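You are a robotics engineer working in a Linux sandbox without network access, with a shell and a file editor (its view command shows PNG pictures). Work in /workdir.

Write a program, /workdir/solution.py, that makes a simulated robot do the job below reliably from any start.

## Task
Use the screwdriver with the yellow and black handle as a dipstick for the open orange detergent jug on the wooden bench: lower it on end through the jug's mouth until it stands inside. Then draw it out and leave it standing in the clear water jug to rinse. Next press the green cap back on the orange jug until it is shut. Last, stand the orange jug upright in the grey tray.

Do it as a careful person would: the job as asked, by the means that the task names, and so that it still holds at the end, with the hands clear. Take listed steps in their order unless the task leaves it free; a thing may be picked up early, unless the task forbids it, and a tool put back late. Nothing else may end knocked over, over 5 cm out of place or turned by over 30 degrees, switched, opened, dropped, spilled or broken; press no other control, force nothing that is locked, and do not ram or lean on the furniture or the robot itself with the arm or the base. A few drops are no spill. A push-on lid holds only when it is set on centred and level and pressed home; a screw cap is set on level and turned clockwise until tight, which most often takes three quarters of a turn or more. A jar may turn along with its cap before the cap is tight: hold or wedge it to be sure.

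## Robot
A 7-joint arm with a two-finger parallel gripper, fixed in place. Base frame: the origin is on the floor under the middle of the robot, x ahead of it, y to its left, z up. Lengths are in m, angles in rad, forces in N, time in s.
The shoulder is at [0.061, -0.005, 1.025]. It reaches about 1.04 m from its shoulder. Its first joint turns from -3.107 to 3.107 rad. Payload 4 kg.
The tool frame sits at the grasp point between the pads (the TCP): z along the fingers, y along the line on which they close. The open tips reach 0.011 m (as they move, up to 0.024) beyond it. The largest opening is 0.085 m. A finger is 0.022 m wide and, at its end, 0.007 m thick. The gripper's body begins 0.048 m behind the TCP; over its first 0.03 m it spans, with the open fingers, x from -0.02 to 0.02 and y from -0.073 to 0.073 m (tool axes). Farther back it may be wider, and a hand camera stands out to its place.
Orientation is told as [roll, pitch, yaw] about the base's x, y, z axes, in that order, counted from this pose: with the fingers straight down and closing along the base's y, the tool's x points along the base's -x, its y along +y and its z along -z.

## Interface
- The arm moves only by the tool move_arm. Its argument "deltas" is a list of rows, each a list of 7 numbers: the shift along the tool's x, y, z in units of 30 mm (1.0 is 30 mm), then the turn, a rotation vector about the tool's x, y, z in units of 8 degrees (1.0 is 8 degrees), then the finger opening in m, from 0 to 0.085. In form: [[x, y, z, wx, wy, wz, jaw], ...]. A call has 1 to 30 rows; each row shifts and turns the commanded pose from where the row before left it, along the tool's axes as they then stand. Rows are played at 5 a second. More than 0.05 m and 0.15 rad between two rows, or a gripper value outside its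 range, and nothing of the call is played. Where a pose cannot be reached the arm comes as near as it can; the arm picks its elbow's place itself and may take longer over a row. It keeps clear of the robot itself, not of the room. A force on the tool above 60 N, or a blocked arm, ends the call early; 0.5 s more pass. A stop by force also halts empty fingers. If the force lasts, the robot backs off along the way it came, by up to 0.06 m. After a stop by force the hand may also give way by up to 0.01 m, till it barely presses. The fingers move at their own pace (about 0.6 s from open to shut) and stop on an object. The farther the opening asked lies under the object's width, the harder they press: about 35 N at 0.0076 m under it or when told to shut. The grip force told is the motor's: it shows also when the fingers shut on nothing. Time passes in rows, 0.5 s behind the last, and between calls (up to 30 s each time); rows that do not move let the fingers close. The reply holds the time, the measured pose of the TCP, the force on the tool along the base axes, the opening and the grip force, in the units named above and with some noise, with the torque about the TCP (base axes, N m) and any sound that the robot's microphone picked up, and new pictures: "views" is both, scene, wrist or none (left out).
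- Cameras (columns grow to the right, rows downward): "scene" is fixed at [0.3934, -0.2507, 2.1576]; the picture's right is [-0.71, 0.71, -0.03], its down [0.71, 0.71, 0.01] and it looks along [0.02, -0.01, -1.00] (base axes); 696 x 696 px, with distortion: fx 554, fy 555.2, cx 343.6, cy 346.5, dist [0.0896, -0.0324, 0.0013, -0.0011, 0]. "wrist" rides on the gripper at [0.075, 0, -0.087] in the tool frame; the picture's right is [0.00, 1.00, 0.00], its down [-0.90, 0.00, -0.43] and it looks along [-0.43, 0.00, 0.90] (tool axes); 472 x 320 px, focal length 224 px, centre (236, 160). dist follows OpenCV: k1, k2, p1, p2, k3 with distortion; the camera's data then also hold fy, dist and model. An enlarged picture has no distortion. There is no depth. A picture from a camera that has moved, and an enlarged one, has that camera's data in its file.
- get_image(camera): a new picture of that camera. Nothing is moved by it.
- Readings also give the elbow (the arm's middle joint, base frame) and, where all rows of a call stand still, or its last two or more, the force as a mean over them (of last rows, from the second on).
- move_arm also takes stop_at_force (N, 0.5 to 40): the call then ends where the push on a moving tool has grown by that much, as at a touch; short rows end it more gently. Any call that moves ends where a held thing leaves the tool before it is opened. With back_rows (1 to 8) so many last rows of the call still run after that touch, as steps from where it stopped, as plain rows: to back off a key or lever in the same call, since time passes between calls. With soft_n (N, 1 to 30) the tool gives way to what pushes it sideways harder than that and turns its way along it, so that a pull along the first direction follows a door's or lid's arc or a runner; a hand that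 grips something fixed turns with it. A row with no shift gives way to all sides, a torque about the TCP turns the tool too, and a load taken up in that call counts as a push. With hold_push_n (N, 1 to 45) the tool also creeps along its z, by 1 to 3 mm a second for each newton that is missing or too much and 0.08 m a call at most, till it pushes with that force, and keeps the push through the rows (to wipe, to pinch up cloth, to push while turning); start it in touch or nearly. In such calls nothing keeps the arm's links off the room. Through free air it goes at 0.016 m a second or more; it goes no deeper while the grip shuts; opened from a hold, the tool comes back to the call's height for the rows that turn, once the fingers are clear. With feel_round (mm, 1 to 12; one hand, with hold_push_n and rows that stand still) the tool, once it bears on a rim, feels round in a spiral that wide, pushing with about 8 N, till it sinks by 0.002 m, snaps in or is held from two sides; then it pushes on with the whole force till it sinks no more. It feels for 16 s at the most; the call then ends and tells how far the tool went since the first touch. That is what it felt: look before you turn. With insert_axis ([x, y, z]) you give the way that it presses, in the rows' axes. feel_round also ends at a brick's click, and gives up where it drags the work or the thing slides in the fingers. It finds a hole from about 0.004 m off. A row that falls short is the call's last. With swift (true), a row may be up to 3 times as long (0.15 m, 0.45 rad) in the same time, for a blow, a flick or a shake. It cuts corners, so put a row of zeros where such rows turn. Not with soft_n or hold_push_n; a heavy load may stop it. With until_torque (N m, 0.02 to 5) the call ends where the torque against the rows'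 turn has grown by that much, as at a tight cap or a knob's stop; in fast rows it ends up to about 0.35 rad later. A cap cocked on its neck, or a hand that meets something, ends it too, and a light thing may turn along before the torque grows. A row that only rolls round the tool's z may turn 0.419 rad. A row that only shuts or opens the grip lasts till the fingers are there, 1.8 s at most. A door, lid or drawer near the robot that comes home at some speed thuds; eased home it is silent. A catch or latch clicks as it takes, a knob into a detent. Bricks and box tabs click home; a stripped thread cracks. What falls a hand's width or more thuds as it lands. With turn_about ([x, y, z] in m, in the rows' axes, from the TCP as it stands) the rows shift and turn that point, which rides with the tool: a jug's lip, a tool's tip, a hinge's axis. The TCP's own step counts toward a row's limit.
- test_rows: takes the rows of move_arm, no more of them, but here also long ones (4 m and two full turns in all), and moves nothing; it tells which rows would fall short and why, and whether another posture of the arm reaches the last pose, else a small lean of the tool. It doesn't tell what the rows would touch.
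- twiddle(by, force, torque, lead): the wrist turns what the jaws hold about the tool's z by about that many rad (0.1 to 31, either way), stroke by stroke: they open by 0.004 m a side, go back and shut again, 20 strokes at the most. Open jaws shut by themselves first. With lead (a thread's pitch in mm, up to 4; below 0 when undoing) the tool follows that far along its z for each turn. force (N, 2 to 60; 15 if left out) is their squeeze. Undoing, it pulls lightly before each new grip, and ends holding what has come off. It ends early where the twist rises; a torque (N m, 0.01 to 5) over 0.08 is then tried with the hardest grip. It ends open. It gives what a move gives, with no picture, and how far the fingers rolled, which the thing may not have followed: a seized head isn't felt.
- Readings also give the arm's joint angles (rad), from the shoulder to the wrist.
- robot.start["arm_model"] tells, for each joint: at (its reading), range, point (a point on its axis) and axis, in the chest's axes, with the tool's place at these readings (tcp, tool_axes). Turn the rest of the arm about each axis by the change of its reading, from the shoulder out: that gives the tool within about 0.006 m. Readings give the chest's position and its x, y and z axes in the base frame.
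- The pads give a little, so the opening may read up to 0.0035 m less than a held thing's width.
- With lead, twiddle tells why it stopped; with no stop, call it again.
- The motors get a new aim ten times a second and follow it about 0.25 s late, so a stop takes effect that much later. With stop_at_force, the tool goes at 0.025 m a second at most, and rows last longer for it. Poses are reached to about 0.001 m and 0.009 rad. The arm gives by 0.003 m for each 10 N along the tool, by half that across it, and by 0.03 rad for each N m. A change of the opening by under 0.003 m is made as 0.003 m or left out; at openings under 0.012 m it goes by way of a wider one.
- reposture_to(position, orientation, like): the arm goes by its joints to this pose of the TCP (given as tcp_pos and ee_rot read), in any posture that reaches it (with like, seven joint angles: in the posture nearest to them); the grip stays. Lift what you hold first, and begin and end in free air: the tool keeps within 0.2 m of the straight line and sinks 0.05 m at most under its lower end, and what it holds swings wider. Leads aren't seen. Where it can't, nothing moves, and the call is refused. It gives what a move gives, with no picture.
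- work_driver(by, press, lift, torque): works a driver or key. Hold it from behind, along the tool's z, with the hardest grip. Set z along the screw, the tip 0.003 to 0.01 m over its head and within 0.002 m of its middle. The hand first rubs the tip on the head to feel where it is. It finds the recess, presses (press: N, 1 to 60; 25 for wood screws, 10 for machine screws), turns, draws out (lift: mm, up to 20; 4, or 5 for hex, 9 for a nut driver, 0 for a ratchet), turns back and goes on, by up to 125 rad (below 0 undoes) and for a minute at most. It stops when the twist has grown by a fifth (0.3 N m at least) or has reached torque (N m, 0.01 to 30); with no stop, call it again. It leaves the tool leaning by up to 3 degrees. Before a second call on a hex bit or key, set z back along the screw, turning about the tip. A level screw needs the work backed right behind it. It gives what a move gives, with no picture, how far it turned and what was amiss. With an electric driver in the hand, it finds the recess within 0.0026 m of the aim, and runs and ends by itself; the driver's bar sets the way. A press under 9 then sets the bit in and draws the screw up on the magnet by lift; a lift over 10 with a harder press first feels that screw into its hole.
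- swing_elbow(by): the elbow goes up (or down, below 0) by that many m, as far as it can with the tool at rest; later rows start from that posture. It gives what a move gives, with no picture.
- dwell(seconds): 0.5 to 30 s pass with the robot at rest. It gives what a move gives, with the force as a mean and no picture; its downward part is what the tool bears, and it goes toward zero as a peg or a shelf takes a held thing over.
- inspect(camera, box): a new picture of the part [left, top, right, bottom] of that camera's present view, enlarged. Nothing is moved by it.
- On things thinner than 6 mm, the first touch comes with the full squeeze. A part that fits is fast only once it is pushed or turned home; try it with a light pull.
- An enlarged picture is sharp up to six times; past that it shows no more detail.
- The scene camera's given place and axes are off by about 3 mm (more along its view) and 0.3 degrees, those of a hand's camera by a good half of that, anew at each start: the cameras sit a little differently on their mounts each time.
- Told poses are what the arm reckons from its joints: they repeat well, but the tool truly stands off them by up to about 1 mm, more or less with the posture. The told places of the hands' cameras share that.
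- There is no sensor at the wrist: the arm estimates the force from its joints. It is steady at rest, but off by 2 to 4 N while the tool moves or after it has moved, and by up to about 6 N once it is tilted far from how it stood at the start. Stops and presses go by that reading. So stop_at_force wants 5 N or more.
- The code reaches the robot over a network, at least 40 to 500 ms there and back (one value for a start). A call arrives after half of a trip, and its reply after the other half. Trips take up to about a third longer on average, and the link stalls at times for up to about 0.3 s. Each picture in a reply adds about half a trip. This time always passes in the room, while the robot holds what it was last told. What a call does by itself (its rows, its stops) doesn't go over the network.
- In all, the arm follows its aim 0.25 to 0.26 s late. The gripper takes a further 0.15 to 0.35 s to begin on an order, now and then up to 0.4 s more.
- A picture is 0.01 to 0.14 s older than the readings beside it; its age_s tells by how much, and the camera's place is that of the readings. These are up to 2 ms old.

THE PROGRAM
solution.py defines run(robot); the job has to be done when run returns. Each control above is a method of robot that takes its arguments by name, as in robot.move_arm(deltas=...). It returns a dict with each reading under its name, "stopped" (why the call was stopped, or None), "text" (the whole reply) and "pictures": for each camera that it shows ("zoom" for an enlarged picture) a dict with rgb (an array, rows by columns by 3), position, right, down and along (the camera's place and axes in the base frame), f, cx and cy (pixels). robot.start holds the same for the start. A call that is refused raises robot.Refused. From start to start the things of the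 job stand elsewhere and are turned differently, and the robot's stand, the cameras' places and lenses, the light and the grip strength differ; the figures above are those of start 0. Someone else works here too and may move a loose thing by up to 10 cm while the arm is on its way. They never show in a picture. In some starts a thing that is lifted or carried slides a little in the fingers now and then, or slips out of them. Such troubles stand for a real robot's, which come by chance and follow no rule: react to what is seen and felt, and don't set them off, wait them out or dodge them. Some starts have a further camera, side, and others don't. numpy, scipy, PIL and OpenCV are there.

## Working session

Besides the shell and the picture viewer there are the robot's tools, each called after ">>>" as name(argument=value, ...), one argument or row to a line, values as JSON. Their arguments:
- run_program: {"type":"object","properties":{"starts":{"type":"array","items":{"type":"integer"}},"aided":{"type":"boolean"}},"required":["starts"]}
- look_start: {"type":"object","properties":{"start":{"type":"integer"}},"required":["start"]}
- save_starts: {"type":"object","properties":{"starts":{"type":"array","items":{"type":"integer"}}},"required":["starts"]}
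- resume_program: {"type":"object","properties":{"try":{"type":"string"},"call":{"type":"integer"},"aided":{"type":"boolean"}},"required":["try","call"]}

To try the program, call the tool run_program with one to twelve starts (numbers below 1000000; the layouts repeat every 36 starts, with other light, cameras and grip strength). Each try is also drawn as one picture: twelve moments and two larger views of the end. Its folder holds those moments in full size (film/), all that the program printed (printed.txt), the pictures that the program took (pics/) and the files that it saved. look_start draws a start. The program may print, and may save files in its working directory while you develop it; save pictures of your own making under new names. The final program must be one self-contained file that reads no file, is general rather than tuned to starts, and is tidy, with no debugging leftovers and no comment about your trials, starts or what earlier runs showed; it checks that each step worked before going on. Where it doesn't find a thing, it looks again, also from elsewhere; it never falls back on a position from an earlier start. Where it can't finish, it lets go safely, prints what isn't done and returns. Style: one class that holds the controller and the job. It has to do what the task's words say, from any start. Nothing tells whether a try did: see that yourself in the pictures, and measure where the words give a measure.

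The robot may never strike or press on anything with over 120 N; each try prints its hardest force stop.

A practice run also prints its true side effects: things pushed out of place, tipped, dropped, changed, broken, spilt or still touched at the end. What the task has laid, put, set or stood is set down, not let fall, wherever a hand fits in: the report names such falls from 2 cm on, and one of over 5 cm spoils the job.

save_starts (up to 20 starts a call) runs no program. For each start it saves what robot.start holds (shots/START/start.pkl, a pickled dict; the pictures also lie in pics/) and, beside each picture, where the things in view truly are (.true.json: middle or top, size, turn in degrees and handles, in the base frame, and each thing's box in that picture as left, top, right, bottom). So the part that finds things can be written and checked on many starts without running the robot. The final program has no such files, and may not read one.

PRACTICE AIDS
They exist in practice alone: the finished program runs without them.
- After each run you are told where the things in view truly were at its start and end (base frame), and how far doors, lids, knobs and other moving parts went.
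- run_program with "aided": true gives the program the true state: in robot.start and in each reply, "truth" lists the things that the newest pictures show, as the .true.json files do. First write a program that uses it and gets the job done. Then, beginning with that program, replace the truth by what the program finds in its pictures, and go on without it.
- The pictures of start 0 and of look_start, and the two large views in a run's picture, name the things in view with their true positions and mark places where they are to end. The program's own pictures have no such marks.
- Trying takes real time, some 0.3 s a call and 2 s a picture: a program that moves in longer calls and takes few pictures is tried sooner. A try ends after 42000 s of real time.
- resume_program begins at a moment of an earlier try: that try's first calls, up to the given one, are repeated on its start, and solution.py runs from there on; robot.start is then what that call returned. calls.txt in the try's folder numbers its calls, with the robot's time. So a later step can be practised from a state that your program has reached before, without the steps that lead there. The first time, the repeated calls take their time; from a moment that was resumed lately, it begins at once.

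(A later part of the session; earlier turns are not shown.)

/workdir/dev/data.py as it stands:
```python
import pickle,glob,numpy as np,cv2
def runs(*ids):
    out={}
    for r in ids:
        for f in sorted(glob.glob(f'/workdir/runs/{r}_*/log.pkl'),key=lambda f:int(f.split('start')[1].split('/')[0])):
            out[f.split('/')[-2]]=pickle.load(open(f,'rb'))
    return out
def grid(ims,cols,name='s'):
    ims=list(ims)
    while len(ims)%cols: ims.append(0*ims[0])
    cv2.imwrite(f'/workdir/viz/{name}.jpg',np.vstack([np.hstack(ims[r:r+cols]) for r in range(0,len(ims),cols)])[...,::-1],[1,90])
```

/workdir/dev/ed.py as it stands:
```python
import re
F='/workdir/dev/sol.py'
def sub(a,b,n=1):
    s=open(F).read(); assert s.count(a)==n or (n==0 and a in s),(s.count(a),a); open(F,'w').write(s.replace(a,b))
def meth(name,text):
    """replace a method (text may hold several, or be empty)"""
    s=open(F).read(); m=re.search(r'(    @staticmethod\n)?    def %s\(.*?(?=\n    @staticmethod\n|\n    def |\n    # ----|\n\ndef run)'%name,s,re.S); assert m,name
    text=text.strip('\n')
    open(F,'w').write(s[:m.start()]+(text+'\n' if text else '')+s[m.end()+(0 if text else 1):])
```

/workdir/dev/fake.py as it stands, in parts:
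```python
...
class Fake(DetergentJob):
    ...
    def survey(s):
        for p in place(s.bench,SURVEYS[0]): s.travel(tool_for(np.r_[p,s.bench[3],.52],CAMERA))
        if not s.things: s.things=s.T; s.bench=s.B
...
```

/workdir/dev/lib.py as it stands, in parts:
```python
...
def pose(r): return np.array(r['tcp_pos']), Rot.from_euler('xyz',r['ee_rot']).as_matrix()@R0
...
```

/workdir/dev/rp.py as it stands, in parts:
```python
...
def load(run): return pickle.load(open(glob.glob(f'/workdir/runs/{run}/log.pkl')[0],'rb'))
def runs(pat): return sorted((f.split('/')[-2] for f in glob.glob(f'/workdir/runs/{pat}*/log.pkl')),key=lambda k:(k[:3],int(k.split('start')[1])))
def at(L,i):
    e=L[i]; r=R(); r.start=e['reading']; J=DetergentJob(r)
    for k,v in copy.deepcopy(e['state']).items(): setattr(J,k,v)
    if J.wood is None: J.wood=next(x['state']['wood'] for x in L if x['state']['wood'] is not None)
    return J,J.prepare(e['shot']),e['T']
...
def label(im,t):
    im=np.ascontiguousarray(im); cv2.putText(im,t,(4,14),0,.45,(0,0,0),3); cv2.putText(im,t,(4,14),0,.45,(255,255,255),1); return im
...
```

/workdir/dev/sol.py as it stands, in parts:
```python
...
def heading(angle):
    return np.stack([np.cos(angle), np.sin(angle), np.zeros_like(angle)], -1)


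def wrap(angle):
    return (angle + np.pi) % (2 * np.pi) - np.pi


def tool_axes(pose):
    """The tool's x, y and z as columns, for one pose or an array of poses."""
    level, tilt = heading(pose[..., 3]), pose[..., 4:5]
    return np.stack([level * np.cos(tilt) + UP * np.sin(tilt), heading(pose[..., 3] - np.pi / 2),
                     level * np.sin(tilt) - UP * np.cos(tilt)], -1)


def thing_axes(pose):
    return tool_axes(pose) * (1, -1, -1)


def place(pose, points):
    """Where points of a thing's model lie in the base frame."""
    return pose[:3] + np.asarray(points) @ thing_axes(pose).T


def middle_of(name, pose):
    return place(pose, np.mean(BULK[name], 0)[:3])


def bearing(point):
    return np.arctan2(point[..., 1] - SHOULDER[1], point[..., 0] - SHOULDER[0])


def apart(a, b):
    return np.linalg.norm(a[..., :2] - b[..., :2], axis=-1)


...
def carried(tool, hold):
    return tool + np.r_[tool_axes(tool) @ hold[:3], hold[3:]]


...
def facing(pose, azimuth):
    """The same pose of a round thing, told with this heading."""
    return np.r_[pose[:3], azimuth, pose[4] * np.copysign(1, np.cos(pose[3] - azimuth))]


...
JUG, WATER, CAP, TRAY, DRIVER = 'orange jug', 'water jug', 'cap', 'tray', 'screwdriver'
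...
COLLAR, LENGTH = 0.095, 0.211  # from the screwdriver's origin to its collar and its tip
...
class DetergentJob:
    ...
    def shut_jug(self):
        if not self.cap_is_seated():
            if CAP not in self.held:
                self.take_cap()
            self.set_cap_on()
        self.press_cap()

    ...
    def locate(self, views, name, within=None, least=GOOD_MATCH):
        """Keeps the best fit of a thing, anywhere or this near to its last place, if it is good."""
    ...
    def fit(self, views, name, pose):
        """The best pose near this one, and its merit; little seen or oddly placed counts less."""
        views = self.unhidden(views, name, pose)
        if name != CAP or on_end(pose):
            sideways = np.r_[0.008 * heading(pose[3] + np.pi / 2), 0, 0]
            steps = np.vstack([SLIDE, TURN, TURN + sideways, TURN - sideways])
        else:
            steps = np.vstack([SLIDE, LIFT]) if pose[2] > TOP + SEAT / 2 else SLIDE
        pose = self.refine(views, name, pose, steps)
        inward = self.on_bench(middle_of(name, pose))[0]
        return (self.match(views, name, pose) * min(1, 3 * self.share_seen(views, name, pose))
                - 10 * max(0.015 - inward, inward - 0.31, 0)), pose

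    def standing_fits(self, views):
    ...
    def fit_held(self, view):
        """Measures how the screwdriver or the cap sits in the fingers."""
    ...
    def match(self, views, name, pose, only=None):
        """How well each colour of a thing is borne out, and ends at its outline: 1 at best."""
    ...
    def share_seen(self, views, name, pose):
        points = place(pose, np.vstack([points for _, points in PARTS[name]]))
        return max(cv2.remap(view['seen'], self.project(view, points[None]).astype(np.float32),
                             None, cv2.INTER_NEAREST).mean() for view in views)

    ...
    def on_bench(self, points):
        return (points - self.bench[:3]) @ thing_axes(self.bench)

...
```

View /workdir/viz/s.jpg

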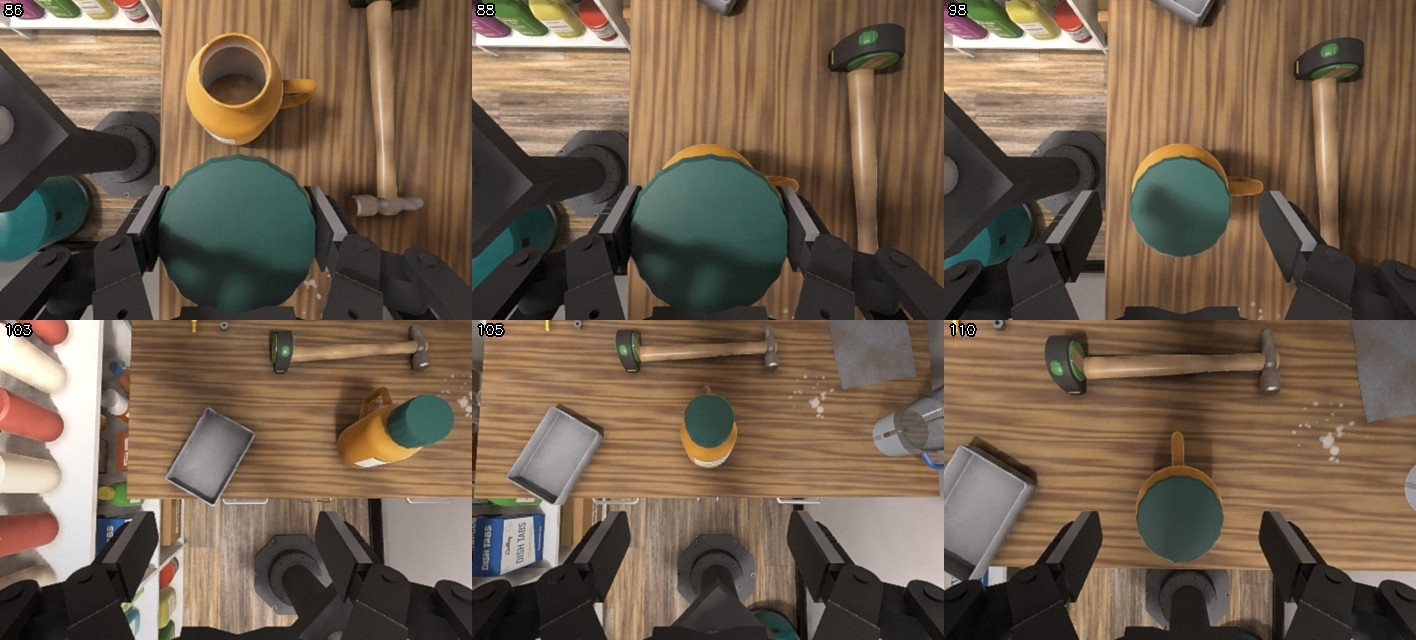

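>>> run_program(
  starts=[75,76,77,78,79,80,81,82,83,84,85,86],
  aided=true,
)

```text
start 75: the program ran to its end; ended at 340 s after 137 calls; force stops 0; side effects: none; picture: runs/027_start75/film.png
truly, at the start (base frame, m): flat screwdriver middle [0.228, -0.478, 0.895], turned -149.0 degrees; detergent jug middle [0.37, -0.57, 0.962], turned -36.0 degrees; water jug middle [0.118, -0.706, 0.955], turned -62.0 degrees; odds and ends tray middle [0.654, -0.175, 0.895], turned 49.0 degrees
truly, at the end (base frame, m): flat screwdriver middle [0.096, -0.706, 0.988], turned 63.0 degrees; detergent jug middle [0.658, -0.171, 0.966], turned 40.0 degrees; water jug middle [0.118, -0.706, 0.955], turned -61.0 degrees; odds and ends tray middle [0.654, -0.175, 0.895], turned 49.0 degrees
truly, parts that move: machine bolts drawer slides from 0 (shut) to 105 (open) mm: 0 at the start, 0 to 0 on the way, 0 at the end; wall plugs drawer slides from 0 (shut) to 105 (open) mm: -0 at the start, -0 to -0 on the way, -0 at the end; hose washers drawer slides from 0 (shut) to 105 (open) mm: 0 at the start, 0 to 0 on the way, 0 at the end; brass screws drawer slides from 0 (shut) to 105 (open) mm: 0 at the start, 0 to 0 on the way, 0 at the end; sandpaper drawer slides from 0 (shut) to 320 (open) mm: 0 at the start, 0 to 0 on the way, 0 at the end; end caps drawer slides from 0 (shut) to 105 (open) mm: 0 at the start, 0 to 0 on the way, 0 at the end; driver drawer slides from 0 (shut) to 320 (open) mm: 0 at the start, 0 to 0 on the way, 0 at the end; spacers drawer slides from 0 (shut) to 105 (open) mm: -0 at the start, -0 to -0 on the way, -0 at the end
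248 Trouble: the cap and the orange jug slipped from the fingers

start 76: the program ran to its end; ended at 325 s after 131 calls; force stops 0; side effects: none; picture: runs/027_start76/film.png
truly, at the start (base frame, m): flat screwdriver middle [0.191, -0.573, 0.895], turned -135.0 degrees; detergent jug middle [0.299, -0.435, 0.962], turned 130.0 degrees; water jug middle [0.049, -0.758, 0.955], turned 160.0 degrees; odds and ends tray middle [0.638, -0.297, 0.895], turned 140.0 degrees; detergent jug cap middle [0.445, -0.332, 0.899], turned 135.0 degrees
truly, at the end (base frame, m): flat screwdriver middle [0.06, -0.787, 0.988], turned 58.0 degrees; detergent jug middle [0.632, -0.291, 0.966], turned 138.0 degrees; water jug middle [0.049, -0.759, 0.955], turned 160.0 degrees; odds and ends tray middle [0.638, -0.297, 0.895], turned 140.0 degrees
truly, parts that move: machine bolts drawer slides from 0 (shut) to 105 (open) mm: 0 at the start, 0 to 0 on the way, 0 at the end; wire nuts drawer slides from 0 (shut) to 105 (open) mm: 0 at the start, 0 to 0 on the way, 0 at the end; felt pads drawer slides from 0 (shut) to 105 (open) mm: -0 at the start, -0 to -0 on the way, -0 at the end; hex nuts drawer slides from 0 (shut) to 105 (open) mm: 0 at the start, 0 to 0 on the way, 0 at the end; wall plugs drawer slides from 0 (shut) to 105 (open) mm: -0 at the start, -0 to -0 on the way, -0 at the end; hose washers drawer slides from 0 (shut) to 105 (open) mm: 0 at the start, 0 to 0 on the way, 0 at the end; flat washers drawer slides from 0 (shut) to 105 (open) mm: 0 at the start, 0 to 0 on the way, 0 at the end; sandpaper drawer slides from 0 (shut) to 320 (open) mm: 0 at the start, 0 to 0 on the way, 0 at the end

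start 77: the program ran to its end; ended at 360 s after 137 calls; force stops 0; side effects: none; picture: runs/027_start77/film.png
truly, at the start (base frame, m): flat screwdriver middle [0.267, -0.567, 0.895], turned -135.0 degrees; detergent jug middle [0.424, -0.443, 0.962], turned -55.0 degrees; water jug middle [0.136, -0.726, 0.955], turned -32.0 degrees; odds and ends tray middle [0.774, -0.158, 0.895], turned -32.0 degrees; detergent jug cap middle [0.522, -0.327, 0.899], turned 135.0 degrees
truly, at the end (base frame, m): flat screwdriver middle [0.108, -0.733, 0.988], turned 63.0 degrees; detergent jug middle [0.783, -0.158, 0.966], turned -23.0 degrees; water jug middle [0.136, -0.726, 0.955], turned -32.0 degrees; odds and ends tray middle [0.774, -0.158, 0.895], turned -32.0 degrees
truly, parts that move: sandpaper drawer slides from 0 (shut) to 320 (open) mm: 0 at the start, 0 to 0 on the way, 0 at the end; end caps drawer slides from 0 (shut) to 105 (open) mm: 0 at the start, 0 to 0 on the way, 0 at the end; brass screws drawer slides from 0 (shut) to 105 (open) mm: 0 at the start, 0 to 0 on the way, 0 at the end; driver drawer slides from 0 (shut) to 320 (open) mm: 0 at the start, 0 to 0 on the way, 0 at the end; hose washers drawer slides from 0 (shut) to 105 (open) mm: 0 at the start, 0 to 0 on the way, 0 at the end; spacers drawer slides from 0 (shut) to 105 (open) mm: -0 at the start, -0 to -0 on the way, -0 at the end; large plugs drawer slides from 0 (shut) to 105 (open) mm: 0 at the start, 0 to 0 on the way, 0 at the end; eye screws drawer slides from 0 (shut) to 105 (open) mm: 0 at the start, 0 to 0 on the way, 0 at the end
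278 Trouble: the orange jug is not seen where it was

start 78: the program ran to its end; ended at 302 s after 125 calls; force stops 0; side effects: none; picture: runs/027_start78/film.png
truly, at the start (base frame, m): flat screwdriver middle [0.279, -0.563, 0.895], turned 141.0 degrees; detergent jug middle [0.362, -0.414, 0.962], turned 39.0 degrees; water jug middle [0.157, -0.684, 0.955], turned 21.0 degrees; odds and ends tray middle [0.627, -0.279, 0.895], turned -4.0 degrees; detergent jug cap middle [0.487, -0.361, 0.899], turned 135.0 degrees
truly, at the end (base frame, m): flat screwdriver middle [0.131, -0.713, 0.988], turned 60.0 degrees; detergent jug middle [0.631, -0.267, 0.966], turned 32.0 degrees; water jug middle [0.157, -0.684, 0.955], turned 21.0 degrees; odds and ends tray middle [0.627, -0.279, 0.895], turned -4.0 degrees
truly, parts that move: sandpaper drawer slides from 0 (shut) to 320 (open) mm: 0 at the start, 0 to 0 on the way, 0 at the end; end caps drawer slides from 0 (shut) to 105 (open) mm: 0 at the start, 0 to 0 on the way, 0 at the end; brass screws drawer slides from 0 (shut) to 105 (open) mm: 0 at the start, 0 to 0 on the way, 0 at the end; spacers drawer slides from 0 (shut) to 105 (open) mm: -0 at the start, -0 to -0 on the way, -0 at the end; driver drawer slides from 0 (shut) to 320 (open) mm: 0 at the start, 0 to 0 on the way, 0 at the end; eye screws drawer slides from 0 (shut) to 105 (open) mm: 0 at the start, 0 to 0 on the way, 0 at the end; large plugs drawer slides from 0 (shut) to 105 (open) mm: 0 at the start, 0 to 0 on the way, 0 at the end; hose washers drawer slides from 0 (shut) to 105 (open) mm: 0 at the start, 0 to 0 on the way, 0 at the end

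start 79: the program ran to its end; ended at 293 s after 125 calls; force stops 0; side effects: none; picture: runs/027_start79/film.png
truly, at the start (base frame, m): flat screwdriver middle [0.24, -0.595, 0.895], turned -135.0 degrees; detergent jug middle [0.424, -0.484, 0.962], turned 110.0 degrees; water jug middle [0.132, -0.751, 0.955], turned 143.0 degrees; odds and ends tray middle [0.708, -0.357, 0.895], turned -53.0 degrees; detergent jug cap middle [0.494, -0.354, 0.899], turned 135.0 degrees
truly, at the end (base frame, m): flat screwdriver middle [0.139, -0.786, 0.989], turned 65.0 degrees; detergent jug middle [0.702, -0.346, 0.966], turned 128.0 degrees; water jug middle [0.131, -0.752, 0.955], turned 143.0 degrees; odds and ends tray middle [0.708, -0.357, 0.895], turned -53.0 degrees
truly, parts that move: sandpaper drawer slides from 0 (shut) to 320 (open) mm: 0 at the start, 0 to 0 on the way, 0 at the end; end caps drawer slides from 0 (shut) to 105 (open) mm: 0 at the start, 0 to 0 on the way, 0 at the end; driver drawer slides from 0 (shut) to 320 (open) mm: 0 at the start, 0 to 0 on the way, 0 at the end; brass screws drawer slides from 0 (shut) to 105 (open) mm: 0 at the start, 0 to 0 on the way, 0 at the end; hose washers drawer slides from 0 (shut) to 105 (open) mm: 0 at the start, 0 to 0 on the way, 0 at the end; eye screws drawer slides from 0 (shut) to 105 (open) mm: 0 at the start, 0 to 0 on the way, 0 at the end; shelf pins drawer slides from 0 (shut) to 105 (open) mm: 0 at the start, 0 to 0 on the way, 0 at the end; spacers drawer slides from 0 (shut) to 105 (open) mm: -0 at the start, -0 to -0 on the way, -0 at the end

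start 80: the program ran to its end; ended at 297 s after 131 calls; force stops 0; side effects: none; picture: runs/027_start80/film.png
truly, at the start (base frame, m): flat screwdriver middle [0.281, -0.496, 0.895], turned 169.0 degrees; detergent jug middle [0.442, -0.363, 0.962], turned 124.0 degrees; water jug middle [0.138, -0.656, 0.955], turned -125.0 degrees; odds and ends tray middle [0.781, -0.209, 0.895], turned -12.0 degrees; detergent jug cap middle [0.475, -0.235, 0.899], turned 135.0 degrees
truly, at the end (base frame, m): flat screwdriver middle [0.14, -0.658, 0.988], turned 69.0 degrees; detergent jug middle [0.774, -0.203, 0.966], turned 149.0 degrees; water jug middle [0.138, -0.656, 0.955], turned -125.0 degrees; odds and ends tray middle [0.781, -0.209, 0.895], turned -12.0 degrees
truly, parts that move: cable clips drawer slides from 0 (shut) to 105 (open) mm: -0 at the start, -0 to -0 on the way, -0 at the end; bumpers drawer slides from 0 (shut) to 105 (open) mm: -0 at the start, -0 to -0 on the way, -0 at the end; brass screws drawer slides from 0 (shut) to 105 (open) mm: 0 at the start, 0 to 0 on the way, 0 at the end; sandpaper drawer slides from 0 (shut) to 320 (open) mm: 0 at the start, 0 to 0 on the way, 0 at the end; end caps drawer slides from 0 (shut) to 105 (open) mm: 0 at the start, 0 to 0 on the way, 0 at the end; spacers drawer slides from 0 (shut) to 105 (open) mm: -0 at the start, -0 to -0 on the way, -0 at the end; eye screws drawer slides from 0 (shut) to 105 (open) mm: 0 at the start, 0 to 0 on the way, 0 at the end; driver drawer slides from 0 (shut) to 320 (open) mm: 0 at the start, 0 to 0 on the way, 0 at the end

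start 81: the program ran to its end; ended at 304 s after 129 calls; force stops 0; side effects: none; picture: runs/027_start81/film.png
truly, at the start (base frame, m): flat screwdriver middle [0.257, -0.42, 0.895], turned -19.0 degrees; detergent jug middle [0.394, -0.273, 0.962], turned 97.0 degrees; water jug middle [0.071, -0.59, 0.955], turned 107.0 degrees; odds and ends tray middle [0.762, -0.172, 0.895], turned -146.0 degrees
truly, at the end (base frame, m): flat screwdriver middle [0.062, -0.637, 0.986], turned 57.0 degrees; detergent jug middle [0.756, -0.157, 0.966], turned 71.0 degrees; water jug middle [0.071, -0.59, 0.955], turned 107.0 degrees; odds and ends tray middle [0.762, -0.172, 0.895], turned -146.0 degrees
truly, parts that move: machine bolts drawer slides from 0 (shut) to 105 (open) mm: 0 at the start, 0 to 0 on the way, 0 at the end; wire nuts drawer slides from 0 (shut) to 105 (open) mm: 0 at the start, 0 to 0 on the way, 0 at the end; hex nuts drawer slides from 0 (shut) to 105 (open) mm: 0 at the start, 0 to 0 on the way, 0 at the end; tap seals drawer slides from 0 (shut) to 105 (open) mm: 0 at the start, 0 to 0 on the way, 0 at the end; long screws drawer slides from 0 (shut) to 105 (open) mm: 0 at the start, 0 to 0 on the way, 0 at the end; felt pads drawer slides from 0 (shut) to 105 (open) mm: -0 at the start, -0 to -0 on the way, -0 at the end; cable clips drawer slides from 0 (shut) to 105 (open) mm: -0 at the start, -0 to -0 on the way, -0 at the end; bumpers drawer slides from 0 (shut) to 105 (open) mm: -0 at the start, -0 to -0 on the way, -0 at the end

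start 82: the program ran to its end; ended at 285 s after 128 calls; force stops 0; side effects: none; picture: runs/027_start82/film.png
truly, at the start (base frame, m): flat screwdriver middle [0.185, -0.578, 0.895], turned -135.0 degrees; detergent jug middle [0.375, -0.466, 0.962], turned -29.0 degrees; water jug middle [0.064, -0.74, 0.955], turned 135.0 degrees; odds and ends tray middle [0.712, -0.292, 0.895], turned 76.0 degrees; detergent jug cap middle [0.44, -0.338, 0.899], turned 135.0 degrees
truly, at the end (base frame, m): flat screwdriver middle [0.078, -0.78, 0.989], turned 107.0 degrees; detergent jug middle [0.724, -0.29, 0.966], turned 43.0 degrees; water jug middle [0.063, -0.742, 0.955], turned 136.0 degrees; odds and ends tray middle [0.712, -0.292, 0.895], turned 76.0 degrees
truly, parts that move: machine bolts drawer slides from 0 (shut) to 105 (open) mm: 0 at the start, 0 to 0 on the way, 0 at the end; wall plugs drawer slides from 0 (shut) to 105 (open) mm: -0 at the start, -0 to -0 on the way, -0 at the end; hose washers drawer slides from 0 (shut) to 105 (open) mm: 0 at the start, 0 to 0 on the way, 0 at the end; sandpaper drawer slides from 0 (shut) to 320 (open) mm: 0 at the start, 0 to 0 on the way, 0 at the end; end caps drawer slides from 0 (shut) to 105 (open) mm: 0 at the start, 0 to 0 on the way, 0 at the end; brass screws drawer slides from 0 (shut) to 105 (open) mm: 0 at the start, 0 to 0 on the way, 0 at the end; driver drawer slides from 0 (shut) to 320 (open) mm: 0 at the start, 0 to 0 on the way, 0 at the end; spacers drawer slides from 0 (shut) to 105 (open) mm: -0 at the start, -0 to -0 on the way, -0 at the end

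start 83: the program ran to its end; ended at 238 s after 115 calls; force stops 0; side effects: none; picture: runs/027_start83/film.png
truly, at the start (base frame, m): flat screwdriver middle [0.182, -0.511, 0.895], turned -135.0 degrees; detergent jug middle [0.363, -0.488, 0.962], turned 28.0 degrees; water jug middle [0.035, -0.662, 0.955], turned 38.0 degrees; odds and ends tray middle [0.631, -0.286, 0.895], turned 53.0 degrees; detergent jug cap middle [0.437, -0.27, 0.899], turned 135.0 degrees
truly, at the end (base frame, m): flat screwdriver middle [0.025, -0.697, 0.988], turned 117.0 degrees; detergent jug middle [0.633, -0.279, 0.966], turned 58.0 degrees; water jug middle [0.035, -0.662, 0.955], turned 38.0 degrees; odds and ends tray middle [0.631, -0.286, 0.895], turned 53.0 degrees
truly, parts that move: machine bolts drawer slides from 0 (shut) to 105 (open) mm: 0 at the start, 0 to 0 on the way, 0 at the end; wire nuts drawer slides from 0 (shut) to 105 (open) mm: 0 at the start, 0 to 0 on the way, 0 at the end; hex nuts drawer slides from 0 (shut) to 105 (open) mm: 0 at the start, 0 to 0 on the way, 0 at the end; wall plugs drawer slides from 0 (shut) to 105 (open) mm: -0 at the start, -0 to -0 on the way, -0 at the end; hose washers drawer slides from 0 (shut) to 105 (open) mm: 0 at the start, 0 to 0 on the way, 0 at the end; brass screws drawer slides from 0 (shut) to 105 (open) mm: 0 at the start, 0 to 0 on the way, 0 at the end; flat washers drawer slides from 0 (shut) to 105 (open) mm: 0 at the start, 0 to 0 on the way, 0 at the end; sandpaper drawer slides from 0 (shut) to 320 (open) mm: 0 at the start, 0 to 0 on the way, 0 at the end

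start 84: the program ran to its end; ended at 275 s after 125 calls; force stops 0; side effects: none; picture: runs/027_start84/film.png
truly, at the start (base frame, m): flat screwdriver middle [0.325, -0.51, 0.895], turned -135.0 degrees; detergent jug middle [0.463, -0.351, 0.962], turned -114.0 degrees; water jug middle [0.396, -0.597, 0.955], turned 134.0 degrees; odds and ends tray middle [0.674, -0.141, 0.895], turned 65.0 degrees; detergent jug cap middle [0.579, -0.269, 0.899], turned 135.0 degrees
truly, at the end (base frame, m): flat screwdriver middle [0.409, -0.636, 0.989], turned 90.0 degrees; detergent jug middle [0.668, -0.15, 0.966], turned -118.0 degrees; water jug middle [0.396, -0.598, 0.955], turned 134.0 degrees; odds and ends tray middle [0.674, -0.141, 0.895], turned 65.0 degrees
truly, parts that move: sandpaper drawer slides from 0 (shut) to 320 (open) mm: 0 at the start, 0 to 0 on the way, 0 at the end; end caps drawer slides from 0 (shut) to 105 (open) mm: 0 at the start, 0 to 0 on the way, 0 at the end; brass screws drawer slides from 0 (shut) to 105 (open) mm: 0 at the start, 0 to 0 on the way, 0 at the end; driver drawer slides from 0 (shut) to 320 (open) mm: 0 at the start, 0 to 0 on the way, 0 at the end; spacers drawer slides from 0 (shut) to 105 (open) mm: -0 at the start, -0 to -0 on the way, -0 at the end; hose washers drawer slides from 0 (shut) to 105 (open) mm: 0 at the start, 0 to 0 on the way, 0 at the end; wall plugs drawer slides from 0 (shut) to 105 (open) mm: -0 at the start, -0 to -0 on the way, -0 at the end; flat washers drawer slides from 0 (shut) to 105 (open) mm: 0 at the start, 0 to 0 on the way, 0 at the end

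start 85: the program ran to its end; ended at 349 s after 165 calls; force stops 0; side effects: none; picture: runs/027_start85/film.png
truly, at the start (base frame, m): flat screwdriver middle [0.276, -0.513, 0.895], turned 92.0 degrees; detergent jug middle [0.452, -0.386, 0.962], turned 139.0 degrees; water jug middle [0.074, -0.691, 0.955], turned -93.0 degrees; odds and ends tray middle [0.706, -0.211, 0.895], turned -134.0 degrees; detergent jug cap middle [0.479, -0.238, 0.899], turned 135.0 degrees
truly, at the end (base frame, m): flat screwdriver middle [0.065, -0.692, 0.988], turned 49.0 degrees; detergent jug middle [0.695, -0.204, 0.966], turned -170.0 degrees; water jug middle [0.074, -0.691, 0.955], turned -93.0 degrees; odds and ends tray middle [0.706, -0.211, 0.895], turned -134.0 degrees
truly, parts that move: machine bolts drawer slides from 0 (shut) to 105 (open) mm: 0 at the start, 0 to 0 on the way, 0 at the end; wire nuts drawer slides from 0 (shut) to 105 (open) mm: 0 at the start, 0 to 0 on the way, 0 at the end; hex nuts drawer slides from 0 (shut) to 105 (open) mm: 0 at the start, 0 to 0 on the way, 0 at the end; tap seals drawer slides from 0 (shut) to 105 (open) mm: 0 at the start, 0 to 0 on the way, 0 at the end; long screws drawer slides from 0 (shut) to 105 (open) mm: 0 at the start, 0 to 0 on the way, 0 at the end; wall plugs drawer slides from 0 (shut) to 105 (open) mm: -0 at the start, -0 to -0 on the way, -0 at the end; hose washers drawer slides from 0 (shut) to 105 (open) mm: 0 at the start, 0 to 0 on the way, 0 at the end; sandpaper drawer slides from 0 (shut) to 320 (open) mm: 0 at the start, 0 to 0 on the way, 0 at the end
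45 Trouble: the fingers missed the screwdriver
276 Trouble: the cap and the orange jug slipped from the fingers

start 86: the program ran to its end; ended at 354 s after 133 calls; force stops 0; side effects: none; picture: runs/027_start86/film.png
truly, at the start (base frame, m): flat screwdriver middle [0.272, -0.37, 0.895], turned 53.0 degrees; detergent jug middle [0.454, -0.264, 0.962], turned 133.0 degrees; water jug middle [0.291, -0.576, 0.955], turned -58.0 degrees; odds and ends tray middle [0.628, -0.078, 0.895], turned -46.0 degrees; tea lights box middle [0.651, 0.266, 1.36], turned -46.0 degrees; detergent jug cap middle [0.537, -0.17, 0.899], turned 135.0 degrees
truly, at the end (base frame, m): flat screwdriver middle [0.275, -0.581, 0.989], turned 88.0 degrees; detergent jug middle [0.62, -0.072, 0.966], turned 133.0 degrees; water jug middle [0.291, -0.576, 0.955], turned -57.0 degrees; odds and ends tray middle [0.628, -0.078, 0.895], turned -46.0 degrees
truly, parts that move: machine bolts drawer slides from 0 (shut) to 105 (open) mm: 0 at the start, 0 to 0 on the way, 0 at the end; wire nuts drawer slides from 0 (shut) to 105 (open) mm: 0 at the start, 0 to 0 on the way, 0 at the end; wall plugs drawer slides from 0 (shut) to 105 (open) mm: -0 at the start, -0 to -0 on the way, -0 at the end; hose washers drawer slides from 0 (shut) to 105 (open) mm: 0 at the start, 0 to 0 on the way, 0 at the end; brass screws drawer slides from 0 (shut) to 105 (open) mm: 0 at the start, 0 to 0 on the way, 0 at the end; flat washers drawer slides from 0 (shut) to 105 (open) mm: 0 at the start, 0 to 0 on the way, 0 at the end; shelf pins drawer slides from 0 (shut) to 105 (open) mm: 0 at the start, 0 to 0 on the way, 0 at the end; sandpaper drawer slides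 from 0 (shut) to 320 (open) mm: 0 at the start, 0 to 0 on the way, 0 at the end
```

```bash
cd /workdir; python dev/sum.py 027; grep -v "^[0-9]* PIC" runs/027_start85/log.txt | sed -n 10,30p | cut -c1-190; grep -n -B8 TROUBLE runs/027_start77/log.txt | cut -c1-170
```

```text
027_start75 grip 29.0 | below 0.91 | below 0.95 | capz 12 | 213 snap@press_cap F20.3 | 246 STOP stopped in row 5: the held thing left the tool | 248 T: the cap and the orange jug slipped from the fingers | 271 P27 MOVED orange jug [-12 -28 -41] | 271 P27 MOVED cap [-12 -28 -42]
027_start76 20 P2 err water jug [ 3 15  0] | grip 25.9 | reloc | below 0.87 | 155 P13 MOVED water jug [-11 -25   0] | 155 P13 err water jug [ -8 -10   0] | below 0.75 | below 0.93 | capz 13 | 262 snap@press_cap F19.3
027_start77 grip 43.6 | reloc | below 0.92 | below 0.90 | capz 13 | 260 snap@press_cap F22.1 | 278 P25 NOT orange jug | 278 T: the orange jug is not seen where it was | 360 P35 MOVED orange jug [21  9 -5] | 360 P35 err orange jug [21  8 -3]
027_start78 grip 31.7 | reloc | below 0.94 | 149 sag 0.06 q3 1.4 > 0.5 | below 0.92 | capz 12 | 243 snap@press_cap F25.0
027_start79 24 sag 0.02 q3 1.9 > 0.1 | grip 38.4 | reloc | below 0.97 | below 0.77 | below 0.93 | capz 12 | 239 snap@press_cap F14.7
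027_start80 24 sag 0.02 q3 1.8 > 0.1 | grip 43.0 | reloc | below 0.88 | below 0.87 | capz 12 | 232 snap@press_cap F19.3 | 297 P30 err orange jug [10 -2 -3]
027_start81 32 P4 MOVED screwdriver [-36 -86   0] | grip 41.1 | reloc | 77 P8 tip [ 1 -3 23] | 92 P9 tip [-15  -6  14] | 97 P10 tip [-19   8   1] | below 0.96 | 138 P13 tip [-17   7   0] | 157 P15 tip [11 18 -2] | below 0.94 | capz 13 | 244 snap@press_cap F20.3 | 304 P31 err orange jug [10  2 -3]
027_start82 grip 23.8 | reloc | below 0.91 | below 0.99 | capz 13 | 223 snap@press_cap F25.2
027_start83 35 P4 MOVED screwdriver [-77 -27   0] | grip 41.4 | below 0.87 | below 0.99 | capz 12 | 188 snap@press_cap F18.1 | 238 sag 0.01 q3 1.3 > 1.1
027_start84 23 sag 0.02 q3 1.8 > 0.0 | grip 24.6 | reloc | below 0.96 | below 0.98 | capz 11 | 222 snap@press_cap F24.4
027_start85 16 sag 0.00 q3 1.9 > -0.0 | grip 32.2 | 45 T: the fingers missed the screwdriver | 63 P7 MOVED screwdriver [-60 -34   0] | reloc | below 0.96 | below 0.98 | capz 15 | 254 snap@press_cap F12.6 | 275 STOP stopped in row 7: the held thing left the tool | 276 T: the cap and the orange jug slipped from the fingers | 294 P34 MOVED orange jug [  5  -7 -40] | 294 P34 MOVED cap [  8  -7 -41]
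027_start86 18 sag 0.00 q3 1.9 > 0.0 | grip 25.1 | reloc | below 0.89 | below 0.94 | 246 sag 0.07 q3 -1.4 > -0.4 | capz 13 | 289 snap@press_cap F29.7 | 352 sag 0.01 q3 1.3 > 1.1
26   loc water jug True [ 0.076 -0.671  0.88   4.652  0.   ] moved None err [ 1 -2  0] 0
26   loc cap True [ 0.48  -0.239  0.88   0.     0.   ] moved None
26   loc screwdriver True [ 0.28  -0.62   0.895  4.742  0.   ] moved None err [ 1 -3  0] 0
32  mv dip/stand_driver_in/take_driver/pick_up/look_down_at/travel [ 0.266 -0.488  1.045 -1.172  0.45 ] 1 err [0 1 0] [-1.4, 1.4, 1.9] 0.0853 
32   loc screwdriver True [ 0.28  -0.62   0.895  4.754  0.   ] moved [0 0 0] err [ 0 -3  0] 0
34  grip 0.065 0.0653 0.0
37  mv dip/stand_driver_in/take_driver/pick_up/approach/travel [ 0.278 -0.576  0.966 -1.53   0.   ] 1 err [1 0 0] [-1.7, -0.9, 1.4] 0.0653 
39   loc screwdriver True [ 0.279 -0.618  0.895  4.754  0.   ] moved [-1  1  0] err [ 0 -1  0] 0
43  mv dip/stand_driver_in/take_driver/pick_up/lower [ 0.277 -0.574  0.906 -1.53   0.   ] 1 err [ 0  1 -1] [-0.6, 1.4, 1.5] 0.0653 
44  grip 0 0.0 32.2
45  grip 0.065 0.0653 0.0
45 TROUBLE Trouble: the fingers missed the screwdriver
45 CLEAR ['standing the screwdriver in the orange jug', 'standing the screwdriver in the water jug', 'pressing the cap shut', 'standing the orange jug in the tray']
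48  mv get_clear [ 0.277 -0.574  0.967 -1.533  0.002] 1 err [-1  0  0] [0.3, 1.1, -0.8] 0.0653 
50  grip 0.085 0.0853 0.1
54  mv survey/travel [ 0.497 -0.109  1.267 -0.783  0.52 ] 1 err [ 1 -1  1] [-1.4, 0.6, 0.0] 0.0853 
57  mv survey/travel [ 0.307 -0.301  1.267 -0.783  0.52 ] 1 err [0 0 1] [-0.7, 1.7, 0.0] 0.0853 
61  mv survey/travel [ 0.116 -0.492  1.267 -0.783  0.52 ] 1 err [-1  0  0] [-1.5, 1.4, 1.1] 0.0853 
63   loc orange jug True [ 0.469 -0.402  0.88   2.416  0.   ] moved [0 0 0] err [ 0 -1  1] -1
63   loc tray True [ 0.709 -0.212  0.88   0.789  0.   ] moved [-1  0  0] err [ 3 -1  0] 179
63   loc water jug True [ 0.076 -0.671  0.88   4.649  0.   ] moved [0 0 0] err [ 0 -2  0] -1
126-265 PIC 23 shut_jug/press_cap
127-265   loc cap True [ 0.406 -0.425  1.034  0.     0.   ] moved [ 0  0 -1] err [-1  1  3] -60
128-270  mv stow_jug/look_down_at/travel [ 0.747 -0.151  1.029 -0.217  0.45 ] 1 err [ 1 -1 -1] [-0.8, -0.4, -0.6] 0.0853 
129-272 PIC 24 stow_jug/look_down_at
130-272   loc tray True [ 0.775 -0.158  0.88   2.58   0.   ] moved [-1 -1  0] err [1 0 0] 180
131-276  mv stow_jug/look_aslant_at/travel [ 0.325 -0.322  1.179 -0.882  0.45 ] 1 err [ 0 -1  1] [3.0, -0.7, -1.4] 0.0853 
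132-278 PIC 25 stow_jug/look_aslant_at
133-278   loc orange jug False [ 0.409 -0.422  0.88   5.337  0.   ] moved [0 0 0]
134:278 TROUBLE Trouble: the orange jug is not seen where it was
```

```bash
cd /workdir/dev; timeout 100 python rp.py 3 027_start77:25,29 027_start81:10,13,15 027_start76:13; grep -n "PIC 2[5-9]\|PIC 3[0-1]" ../runs/027_start77/log.txt | tr '\n' ';'; echo; grep "held\|PIC 1[0-5]" ../runs/027_start81/log.txt | head -16 | cut -c1-120
```

```text
132:278 PIC 25 stow_jug/look_aslant_at;138:285 PIC 26 survey;140:289 PIC 27 survey;142:293 PIC 28 survey;149:306 PIC 29 stow_jug/look_down_at;152:312 PIC 30 stow_jug/look_aslant_at;155:316 PIC 31 stow_jug/approach;
77   held screwdriver [23  1  2] 25.0 0.0 err [ 0  1 -5] tip [ 1 -3 23]
92   held screwdriver [25 -1  0] 25.6 51.7 err [3 2 0] tip [-15  -6  14]
97 PIC 10 dip/stand_driver_in
97   held screwdriver [25 -1  0] 26.1 90.7 err [3 0 2] tip [-19   8   1]
116 PIC 11 dip/stand_driver_in
120 PIC 12 rinse/stand_driver_in/take_driver/draw_driver_from/approach
138 PIC 13 rinse/stand_driver_in/take_driver
138   held screwdriver [24 -1 -2] 25.5 90.3 err [2 1 1] tip [-17   7   0]
151 PIC 14 rinse/stand_driver_in/look_aslant_at
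151   held screwdriver [23  0 -2] 25.5 51.2 err [-2 -1  0] tip [14  8 13]
157 PIC 15 rinse/stand_driver_in
157   held screwdriver [21 -1 -1] 25.8 90.2 err [-2 -2  0] tip [11 18 -2]
196   held cap [-10  -1  22] -25.8 -0.2 err [1 0 0] true tilt 0
211   held cap [-8 -1 20] -25.8 0.3 err [1 2 2] true tilt 0
214   held cap [-9 -1 21] -25.8 -0.1 err [1 1 0] true tilt 0
```

View /workdir/viz/s.jpg

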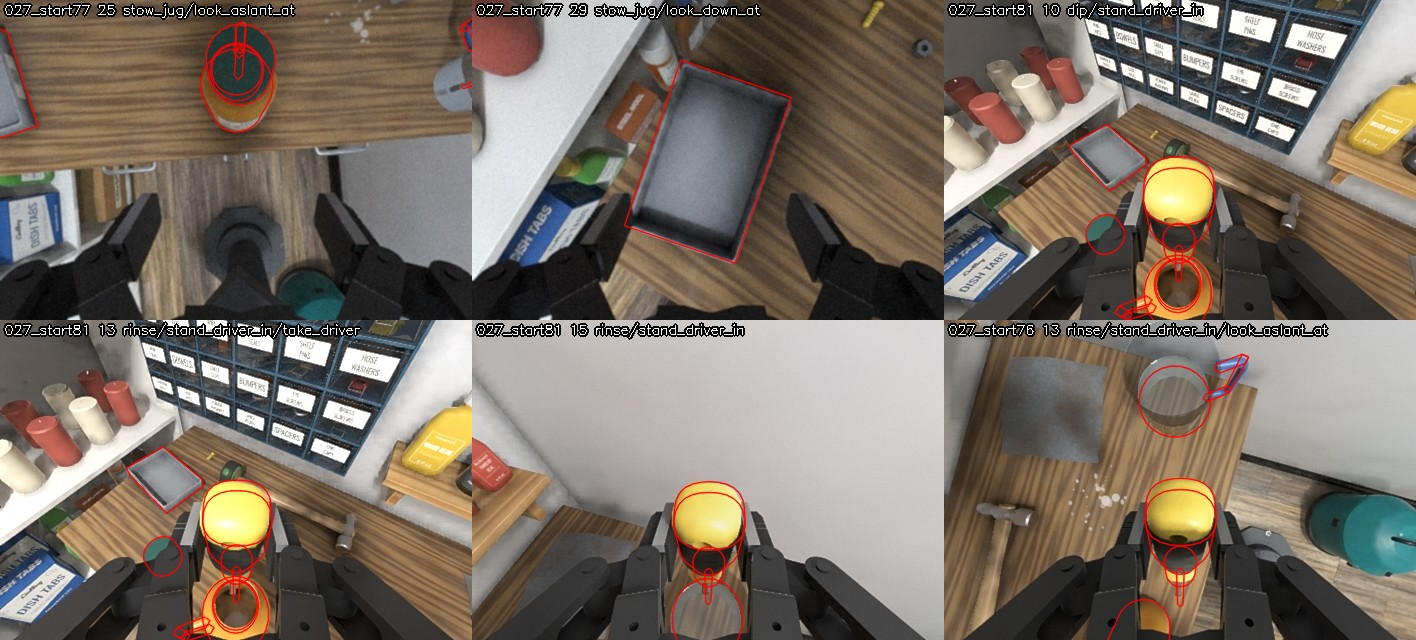

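```bash
cd /workdir/dev; cat > h2.py <<'EOF'
"""held driver: collar score against true pitch error"""
from rp import *
out=[]
for run in sys.argv[1:]:
  for r in runs(run):
    L=load(r)
    for i,e in enumerate(L):
        if list(e['state']['held'])!=[DRIVER] or 'survey' in e['tag'] or DRIVER not in e['T']: continue
        J,v,T=at(L,i); sc=[]
        o=J.score
        def aim(view,butt,f=J.aim_at_collar):
            last=[]
            def s(vs,n,p): x=o(vs,n,p); last.append(x); return x
            J.score=s; p=f(view,butt); J.score=o; sc.append(last[-1]); return p
        J.aim_at_collar=aim
        try: J.fit_held(v)
        except RuntimeError: continue
        p=carried(J.pose,J.held[DRIVER]); t=facing(T[DRIVER],p[3]); ax=tool_axes(J.pose)
        d=thing_axes(T[DRIVER])[:,0]; true=np.arctan2(d[2],d@heading(p[3]))
        tip=place(p,(-LENGTH,0,0))+J.skew*LENGTH*ax[:,1]-place(T[DRIVER],(-LENGTH,0,0))
        out.append((r,i,sc[-1],np.degrees(true-J.pose[4]),np.degrees(p[4]-J.pose[4]),tip@thing_axes(p)[:,2]*1e3,tip@ax[:,1]*1e3))
for o in out:
    if o[2]<90 or max(abs(o[5]),abs(o[6]))>11: print('%s %d score %.0f true %.1f fit %.1f tip %.0f %.0f'%o)
a=np.array([o[2:] for o in out]); print(len(a),'score',np.percentile(a[:,0],[5,25,50,75]),'true',np.percentile(a[:,1],[0,5,50,95,100]),'rms',np.sqrt((a[:,3:]**2).mean(0)))
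EOF
timeout 500 python h2.py 019 022 025 026 027
cat > /tmp/t2.py <<'EOF'
import sys; sys.path.insert(0,'/workdir/dev')
from rp import *
ms=[]
for r in runs('027')+runs('022')+runs('019'):
    L=load(r)
    for i,e in enumerate(L):
        if e['tag']=='stow_jug/look_aslant_at':
            J,v,T=at(L,i); ms.append('%s:%.2f'%(r[-2:],J.fit([v],JUG,J.things[JUG])[0]))
print(*ms)
EOF
timeout 200 python /tmp/t2.py
```

```text
025_start65 5 score 70 true 24.9 fit 25.6 tip -5 2
026_start65 7 score 175 true 26.6 fit 25.3 tip 2 14
026_start65 9 score 291 true 25.9 fit 27.0 tip -4 12
026_start65 12 score 344 true 25.0 fit 25.7 tip -2 13
027_start81 8 score 313 true 32.6 fit 25.0 tip 23 -2
027_start81 9 score 335 true 32.1 fit 25.6 tip 21 -4
027_start81 10 score 324 true 32.4 fit 26.1 tip 20 -5
027_start81 13 score 340 true 31.1 fit 25.5 tip 18 -4
027_start81 14 score 452 true 31.6 fit 25.5 tip 21 -1
027_start81 15 score 263 true 32.4 fit 25.8 tip 21 -1
027_start85 12 score 397 true 29.9 fit 25.6 tip 12 15
027_start85 13 score 395 true 29.4 fit 26.4 tip 10 11
027_start85 14 score 348 true 29.2 fit 27.0 tip 9 12
027_start85 17 score 301 true 28.6 fit 27.3 tip 7 12
027_start85 18 score 407 true 29.2 fit 26.7 tip 8 12
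027_start85 19 score 167 true 29.4 fit 28.7 tip 3 15
186 score [172.809 275.151 317.224 378.866] true [20.269 22.669 24.768 29.75  33.473] rms [5.218 4.009]
75:0.43 75:0.41 76:0.93 77:0.30 77:0.31 78:0.93 79:0.94 80:0.92 81:0.95 82:0.47 83:0.94 84:0.80 85:0.94 85:0.93 86:0.94 34:0.93 48:0.78 49:0.91 50:0.93 51:0.37 52:0.94 52:0.93 53:0.93 54:0.94 55:0.95 56:0.38 36:0.93 36:0.92 37:0.96 38:0.88 39:0.44 41:0.34 41:0.33 42:0.91
```

```bash
cd /workdir/dev; cat > /tmp/e4.py <<'EOF'
import sys; sys.path.insert(0,'/workdir/dev')
from ed import *
sub("""        return (self.match(views, name, pose) * min(1, 3 * self.share_seen(views, name, pose))
                - 10 * max(0.015 - inward, inward - 0.31, 0)), pose
""","""        enough = 0.12 if name == JUG and self.shut else 0.33  # the cap hides most of its jug
        seen = min(1, self.share_seen(views, name, pose) / enough)
        return seen * self.match(views, name, pose) - 10 * max(0.015 - inward, inward - 0.31, 0), pose
""")
sub("""        inward = self.on_bench(middle_of(name, pose))[0]
        enough""","""        inward = self.on_bench(middle_of(name, pose))[0]
        astray = max(0.015 - inward, inward - 0.31, 0)
        enough""")
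sub("- 10 * max(0.015 - inward, inward - 0.31, 0), pose","- 10 * astray, pose")
EOF
python /tmp/e4.py
cat > /tmp/t2.py <<'EOF'
import sys; sys.path.insert(0,'/workdir/dev')
from rp import *
ms=[]
for r in runs('027')+runs('022')+runs('019'):
    L=load(r)
    for i,e in enumerate(L):
        if e['tag']=='stow_jug/look_aslant_at':
            J,v,T=at(L,i); J.shut=True; m=J.fit([v],JUG,J.things[JUG])[0]; J.locate([v],JUG,.16); p=J.things[JUG]
            ms.append('%s:%.2f/%.0f/%.0f'%(r[-2:],m,1e3*apart(p,T[JUG]),np.degrees(wrap(p[3]-T[JUG][3]))))
print(*ms)
ims=[]
for r,i in (('027_start81',10),('027_start81',14),('027_start80',9)):
    J,v,T=at(load(r),i); ims.append(label(cv2.resize(v['rgb'][150:320,170:300],None,fx=2.5,fy=2.5,interpolation=cv2.INTER_CUBIC),f'{r} {i}'))
cv2.imwrite('/workdir/viz/s.jpg',np.hstack(ims)[...,::-1])
EOF
timeout 300 python /tmp/t2.py
```

```text
75:0.74/3/-6 75:0.72/3/-27 76:0.93/4/2 77:0.53/2/-1 77:0.56/1/-9 78:0.93/1/-1 79:0.94/9/-1 80:0.92/1/-1 81:0.95/4/-3 82:0.70/1/-2 83:0.94/5/-4 84:0.80/8/2 85:0.94/2/1 85:0.93/2/-1 86:0.94/5/-1 34:0.93/5/-1 48:0.78/5/3 49:0.91/2/1 50:0.93/3/-2 51:0.64/2/3 52:0.94/4/-3 52:0.93/4/-4 53:0.93/7/-2 54:0.94/3/-0 55:0.95/4/-1 56:0.67/2/1 36:0.93/4/-0 36:0.92/4/0 37:0.96/1/-3 38:0.88/4/2 39:0.73/3/-6 41:0.57/2/-4 41:0.59/2/32 42:0.91/6/-2
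```

View /workdir/viz/s.jpg

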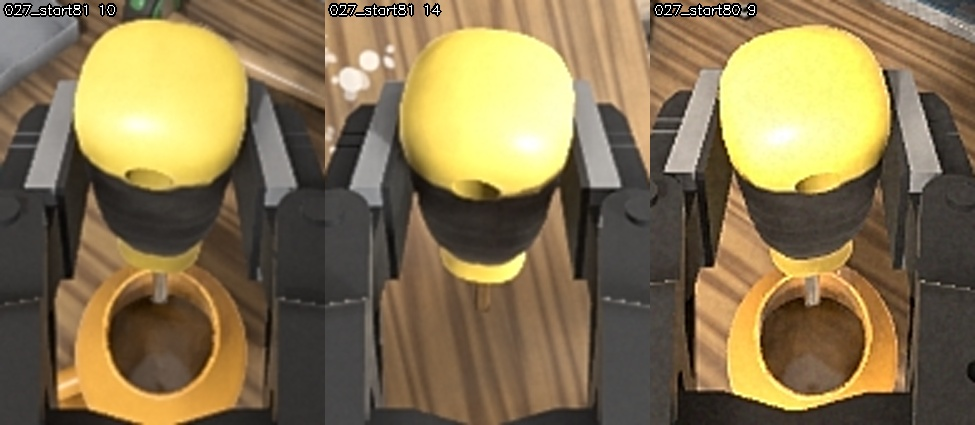

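```bash
cd /workdir/dev; awk 'length>100' sol.py; (timeout 280 python fake2.py c 1 > /tmp/f1.txt 2>&1; timeout 280 python fake2.py w 1 >> /tmp/f1.txt 2>&1 ) & (timeout 280 python fake2.py j 1 > /tmp/f2.txt 2>&1; timeout 280 python fake2.py t 1 >> /tmp/f2.txt 2>&1); wait; echo cap,water; cut -c1-150 /tmp/f1.txt; echo jug,tray; cut -c1-150 /tmp/f2.txt
```

```text
cap,water
5 1 0.003 no pose of the arm has room ['shift 0.26 t0.0', '3via', '2via']
1 of 35 152s
0 of 23 131s
jug,tray
6 1 0.002 no pose of the arm has room ['shift 0.44 t0.2', '2via', '2via']
1 of 36 196s
0 of 24 104s
```

```bash
cd /workdir/dev; cat > fake3.py <<'EOF'
"""offline: upright cap lying close round the jug; only cap pick + capping are planned"""
from fake import *
import traceback
n=bad=0; t=time.time()
for i in range(int(sys.argv[1]),36,2):
    g=np.random.default_rng(i)
    for k in range(4):
        f=Fake(i); f.bench=f.B; a=g.uniform(0,7); gap=g.uniform(.002,.03)
        p=np.r_[f.T[JUG][:3]+heading(a)*(.048+.036+gap),0,0]; L=f.on_bench(p[:3])
        if not .03<L[0]<.25 or np.cos(a-f.T[JUG][3])>.8: continue
        f.T[CAP]=p; f.T[DRIVER]=np.r_[f.T[WATER][:3]+(0,0,.205),0,1.4]; f.bench=BENCH_SIDE; n+=1
        try: f.survey(); f.shut_jug()
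        except RuntimeError as e:
            bad+=1; print(i,'dir %.0f gap %.0f in %.2f'%(np.degrees(wrap(a-bearing(p))),gap*1e3,L[0]),e,[x.name for x in traceback.extract_tb(e.__traceback__)][-3:],flush=True)
print(bad,'of',n,'%.0fs'%(time.time()-t))
EOF
(timeout 500 python fake3.py 0 > /tmp/f1.txt 2>&1 ) & timeout 500 python fake3.py 1 > /tmp/f2.txt 2>&1; wait; cat /tmp/f1.txt /tmp/f2.txt | cut -c1-130
```

```text
2 dir 2 gap 5 in 0.24 no pose of the arm has room ['plan_cap_grasp', 'choose', 'choose']
4 dir 19 gap 7 in 0.18 no pose of the arm has room ['plan_cap_grasp', 'choose', 'choose']
6 dir -28 gap 11 in 0.12 no pose of the arm has room ['plan_cap_grasp', 'choose', 'choose']
8 dir 28 gap 13 in 0.22 no pose of the arm has room ['plan_cap_grasp', 'choose', 'choose']
14 dir 6 gap 12 in 0.22 no pose of the arm has room ['plan_cap_grasp', 'choose', 'choose']
14 dir -16 gap 22 in 0.24 no pose of the arm has room ['plan_cap_grasp', 'choose', 'choose']
16 dir -47 gap 3 in 0.11 no pose of the arm has room ['plan_cap_grasp', 'choose', 'choose']
26 dir 58 gap 22 in 0.12 no pose of the arm has room ['plan_cap_grasp', 'choose', 'choose']
26 dir 7 gap 17 in 0.19 no pose of the arm has room ['plan_cap_grasp', 'choose', 'choose']
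9 of 40 13s
9 dir 25 gap 10 in 0.17 no pose of the arm has room ['plan_cap_grasp', 'choose', 'choose']
31 dir 41 gap 4 in 0.17 no pose of the arm has room ['plan_cap_grasp', 'choose', 'choose']
31 dir -38 gap 3 in 0.18 no pose of the arm has room ['plan_cap_grasp', 'choose', 'choose']
3 of 39 14s
```

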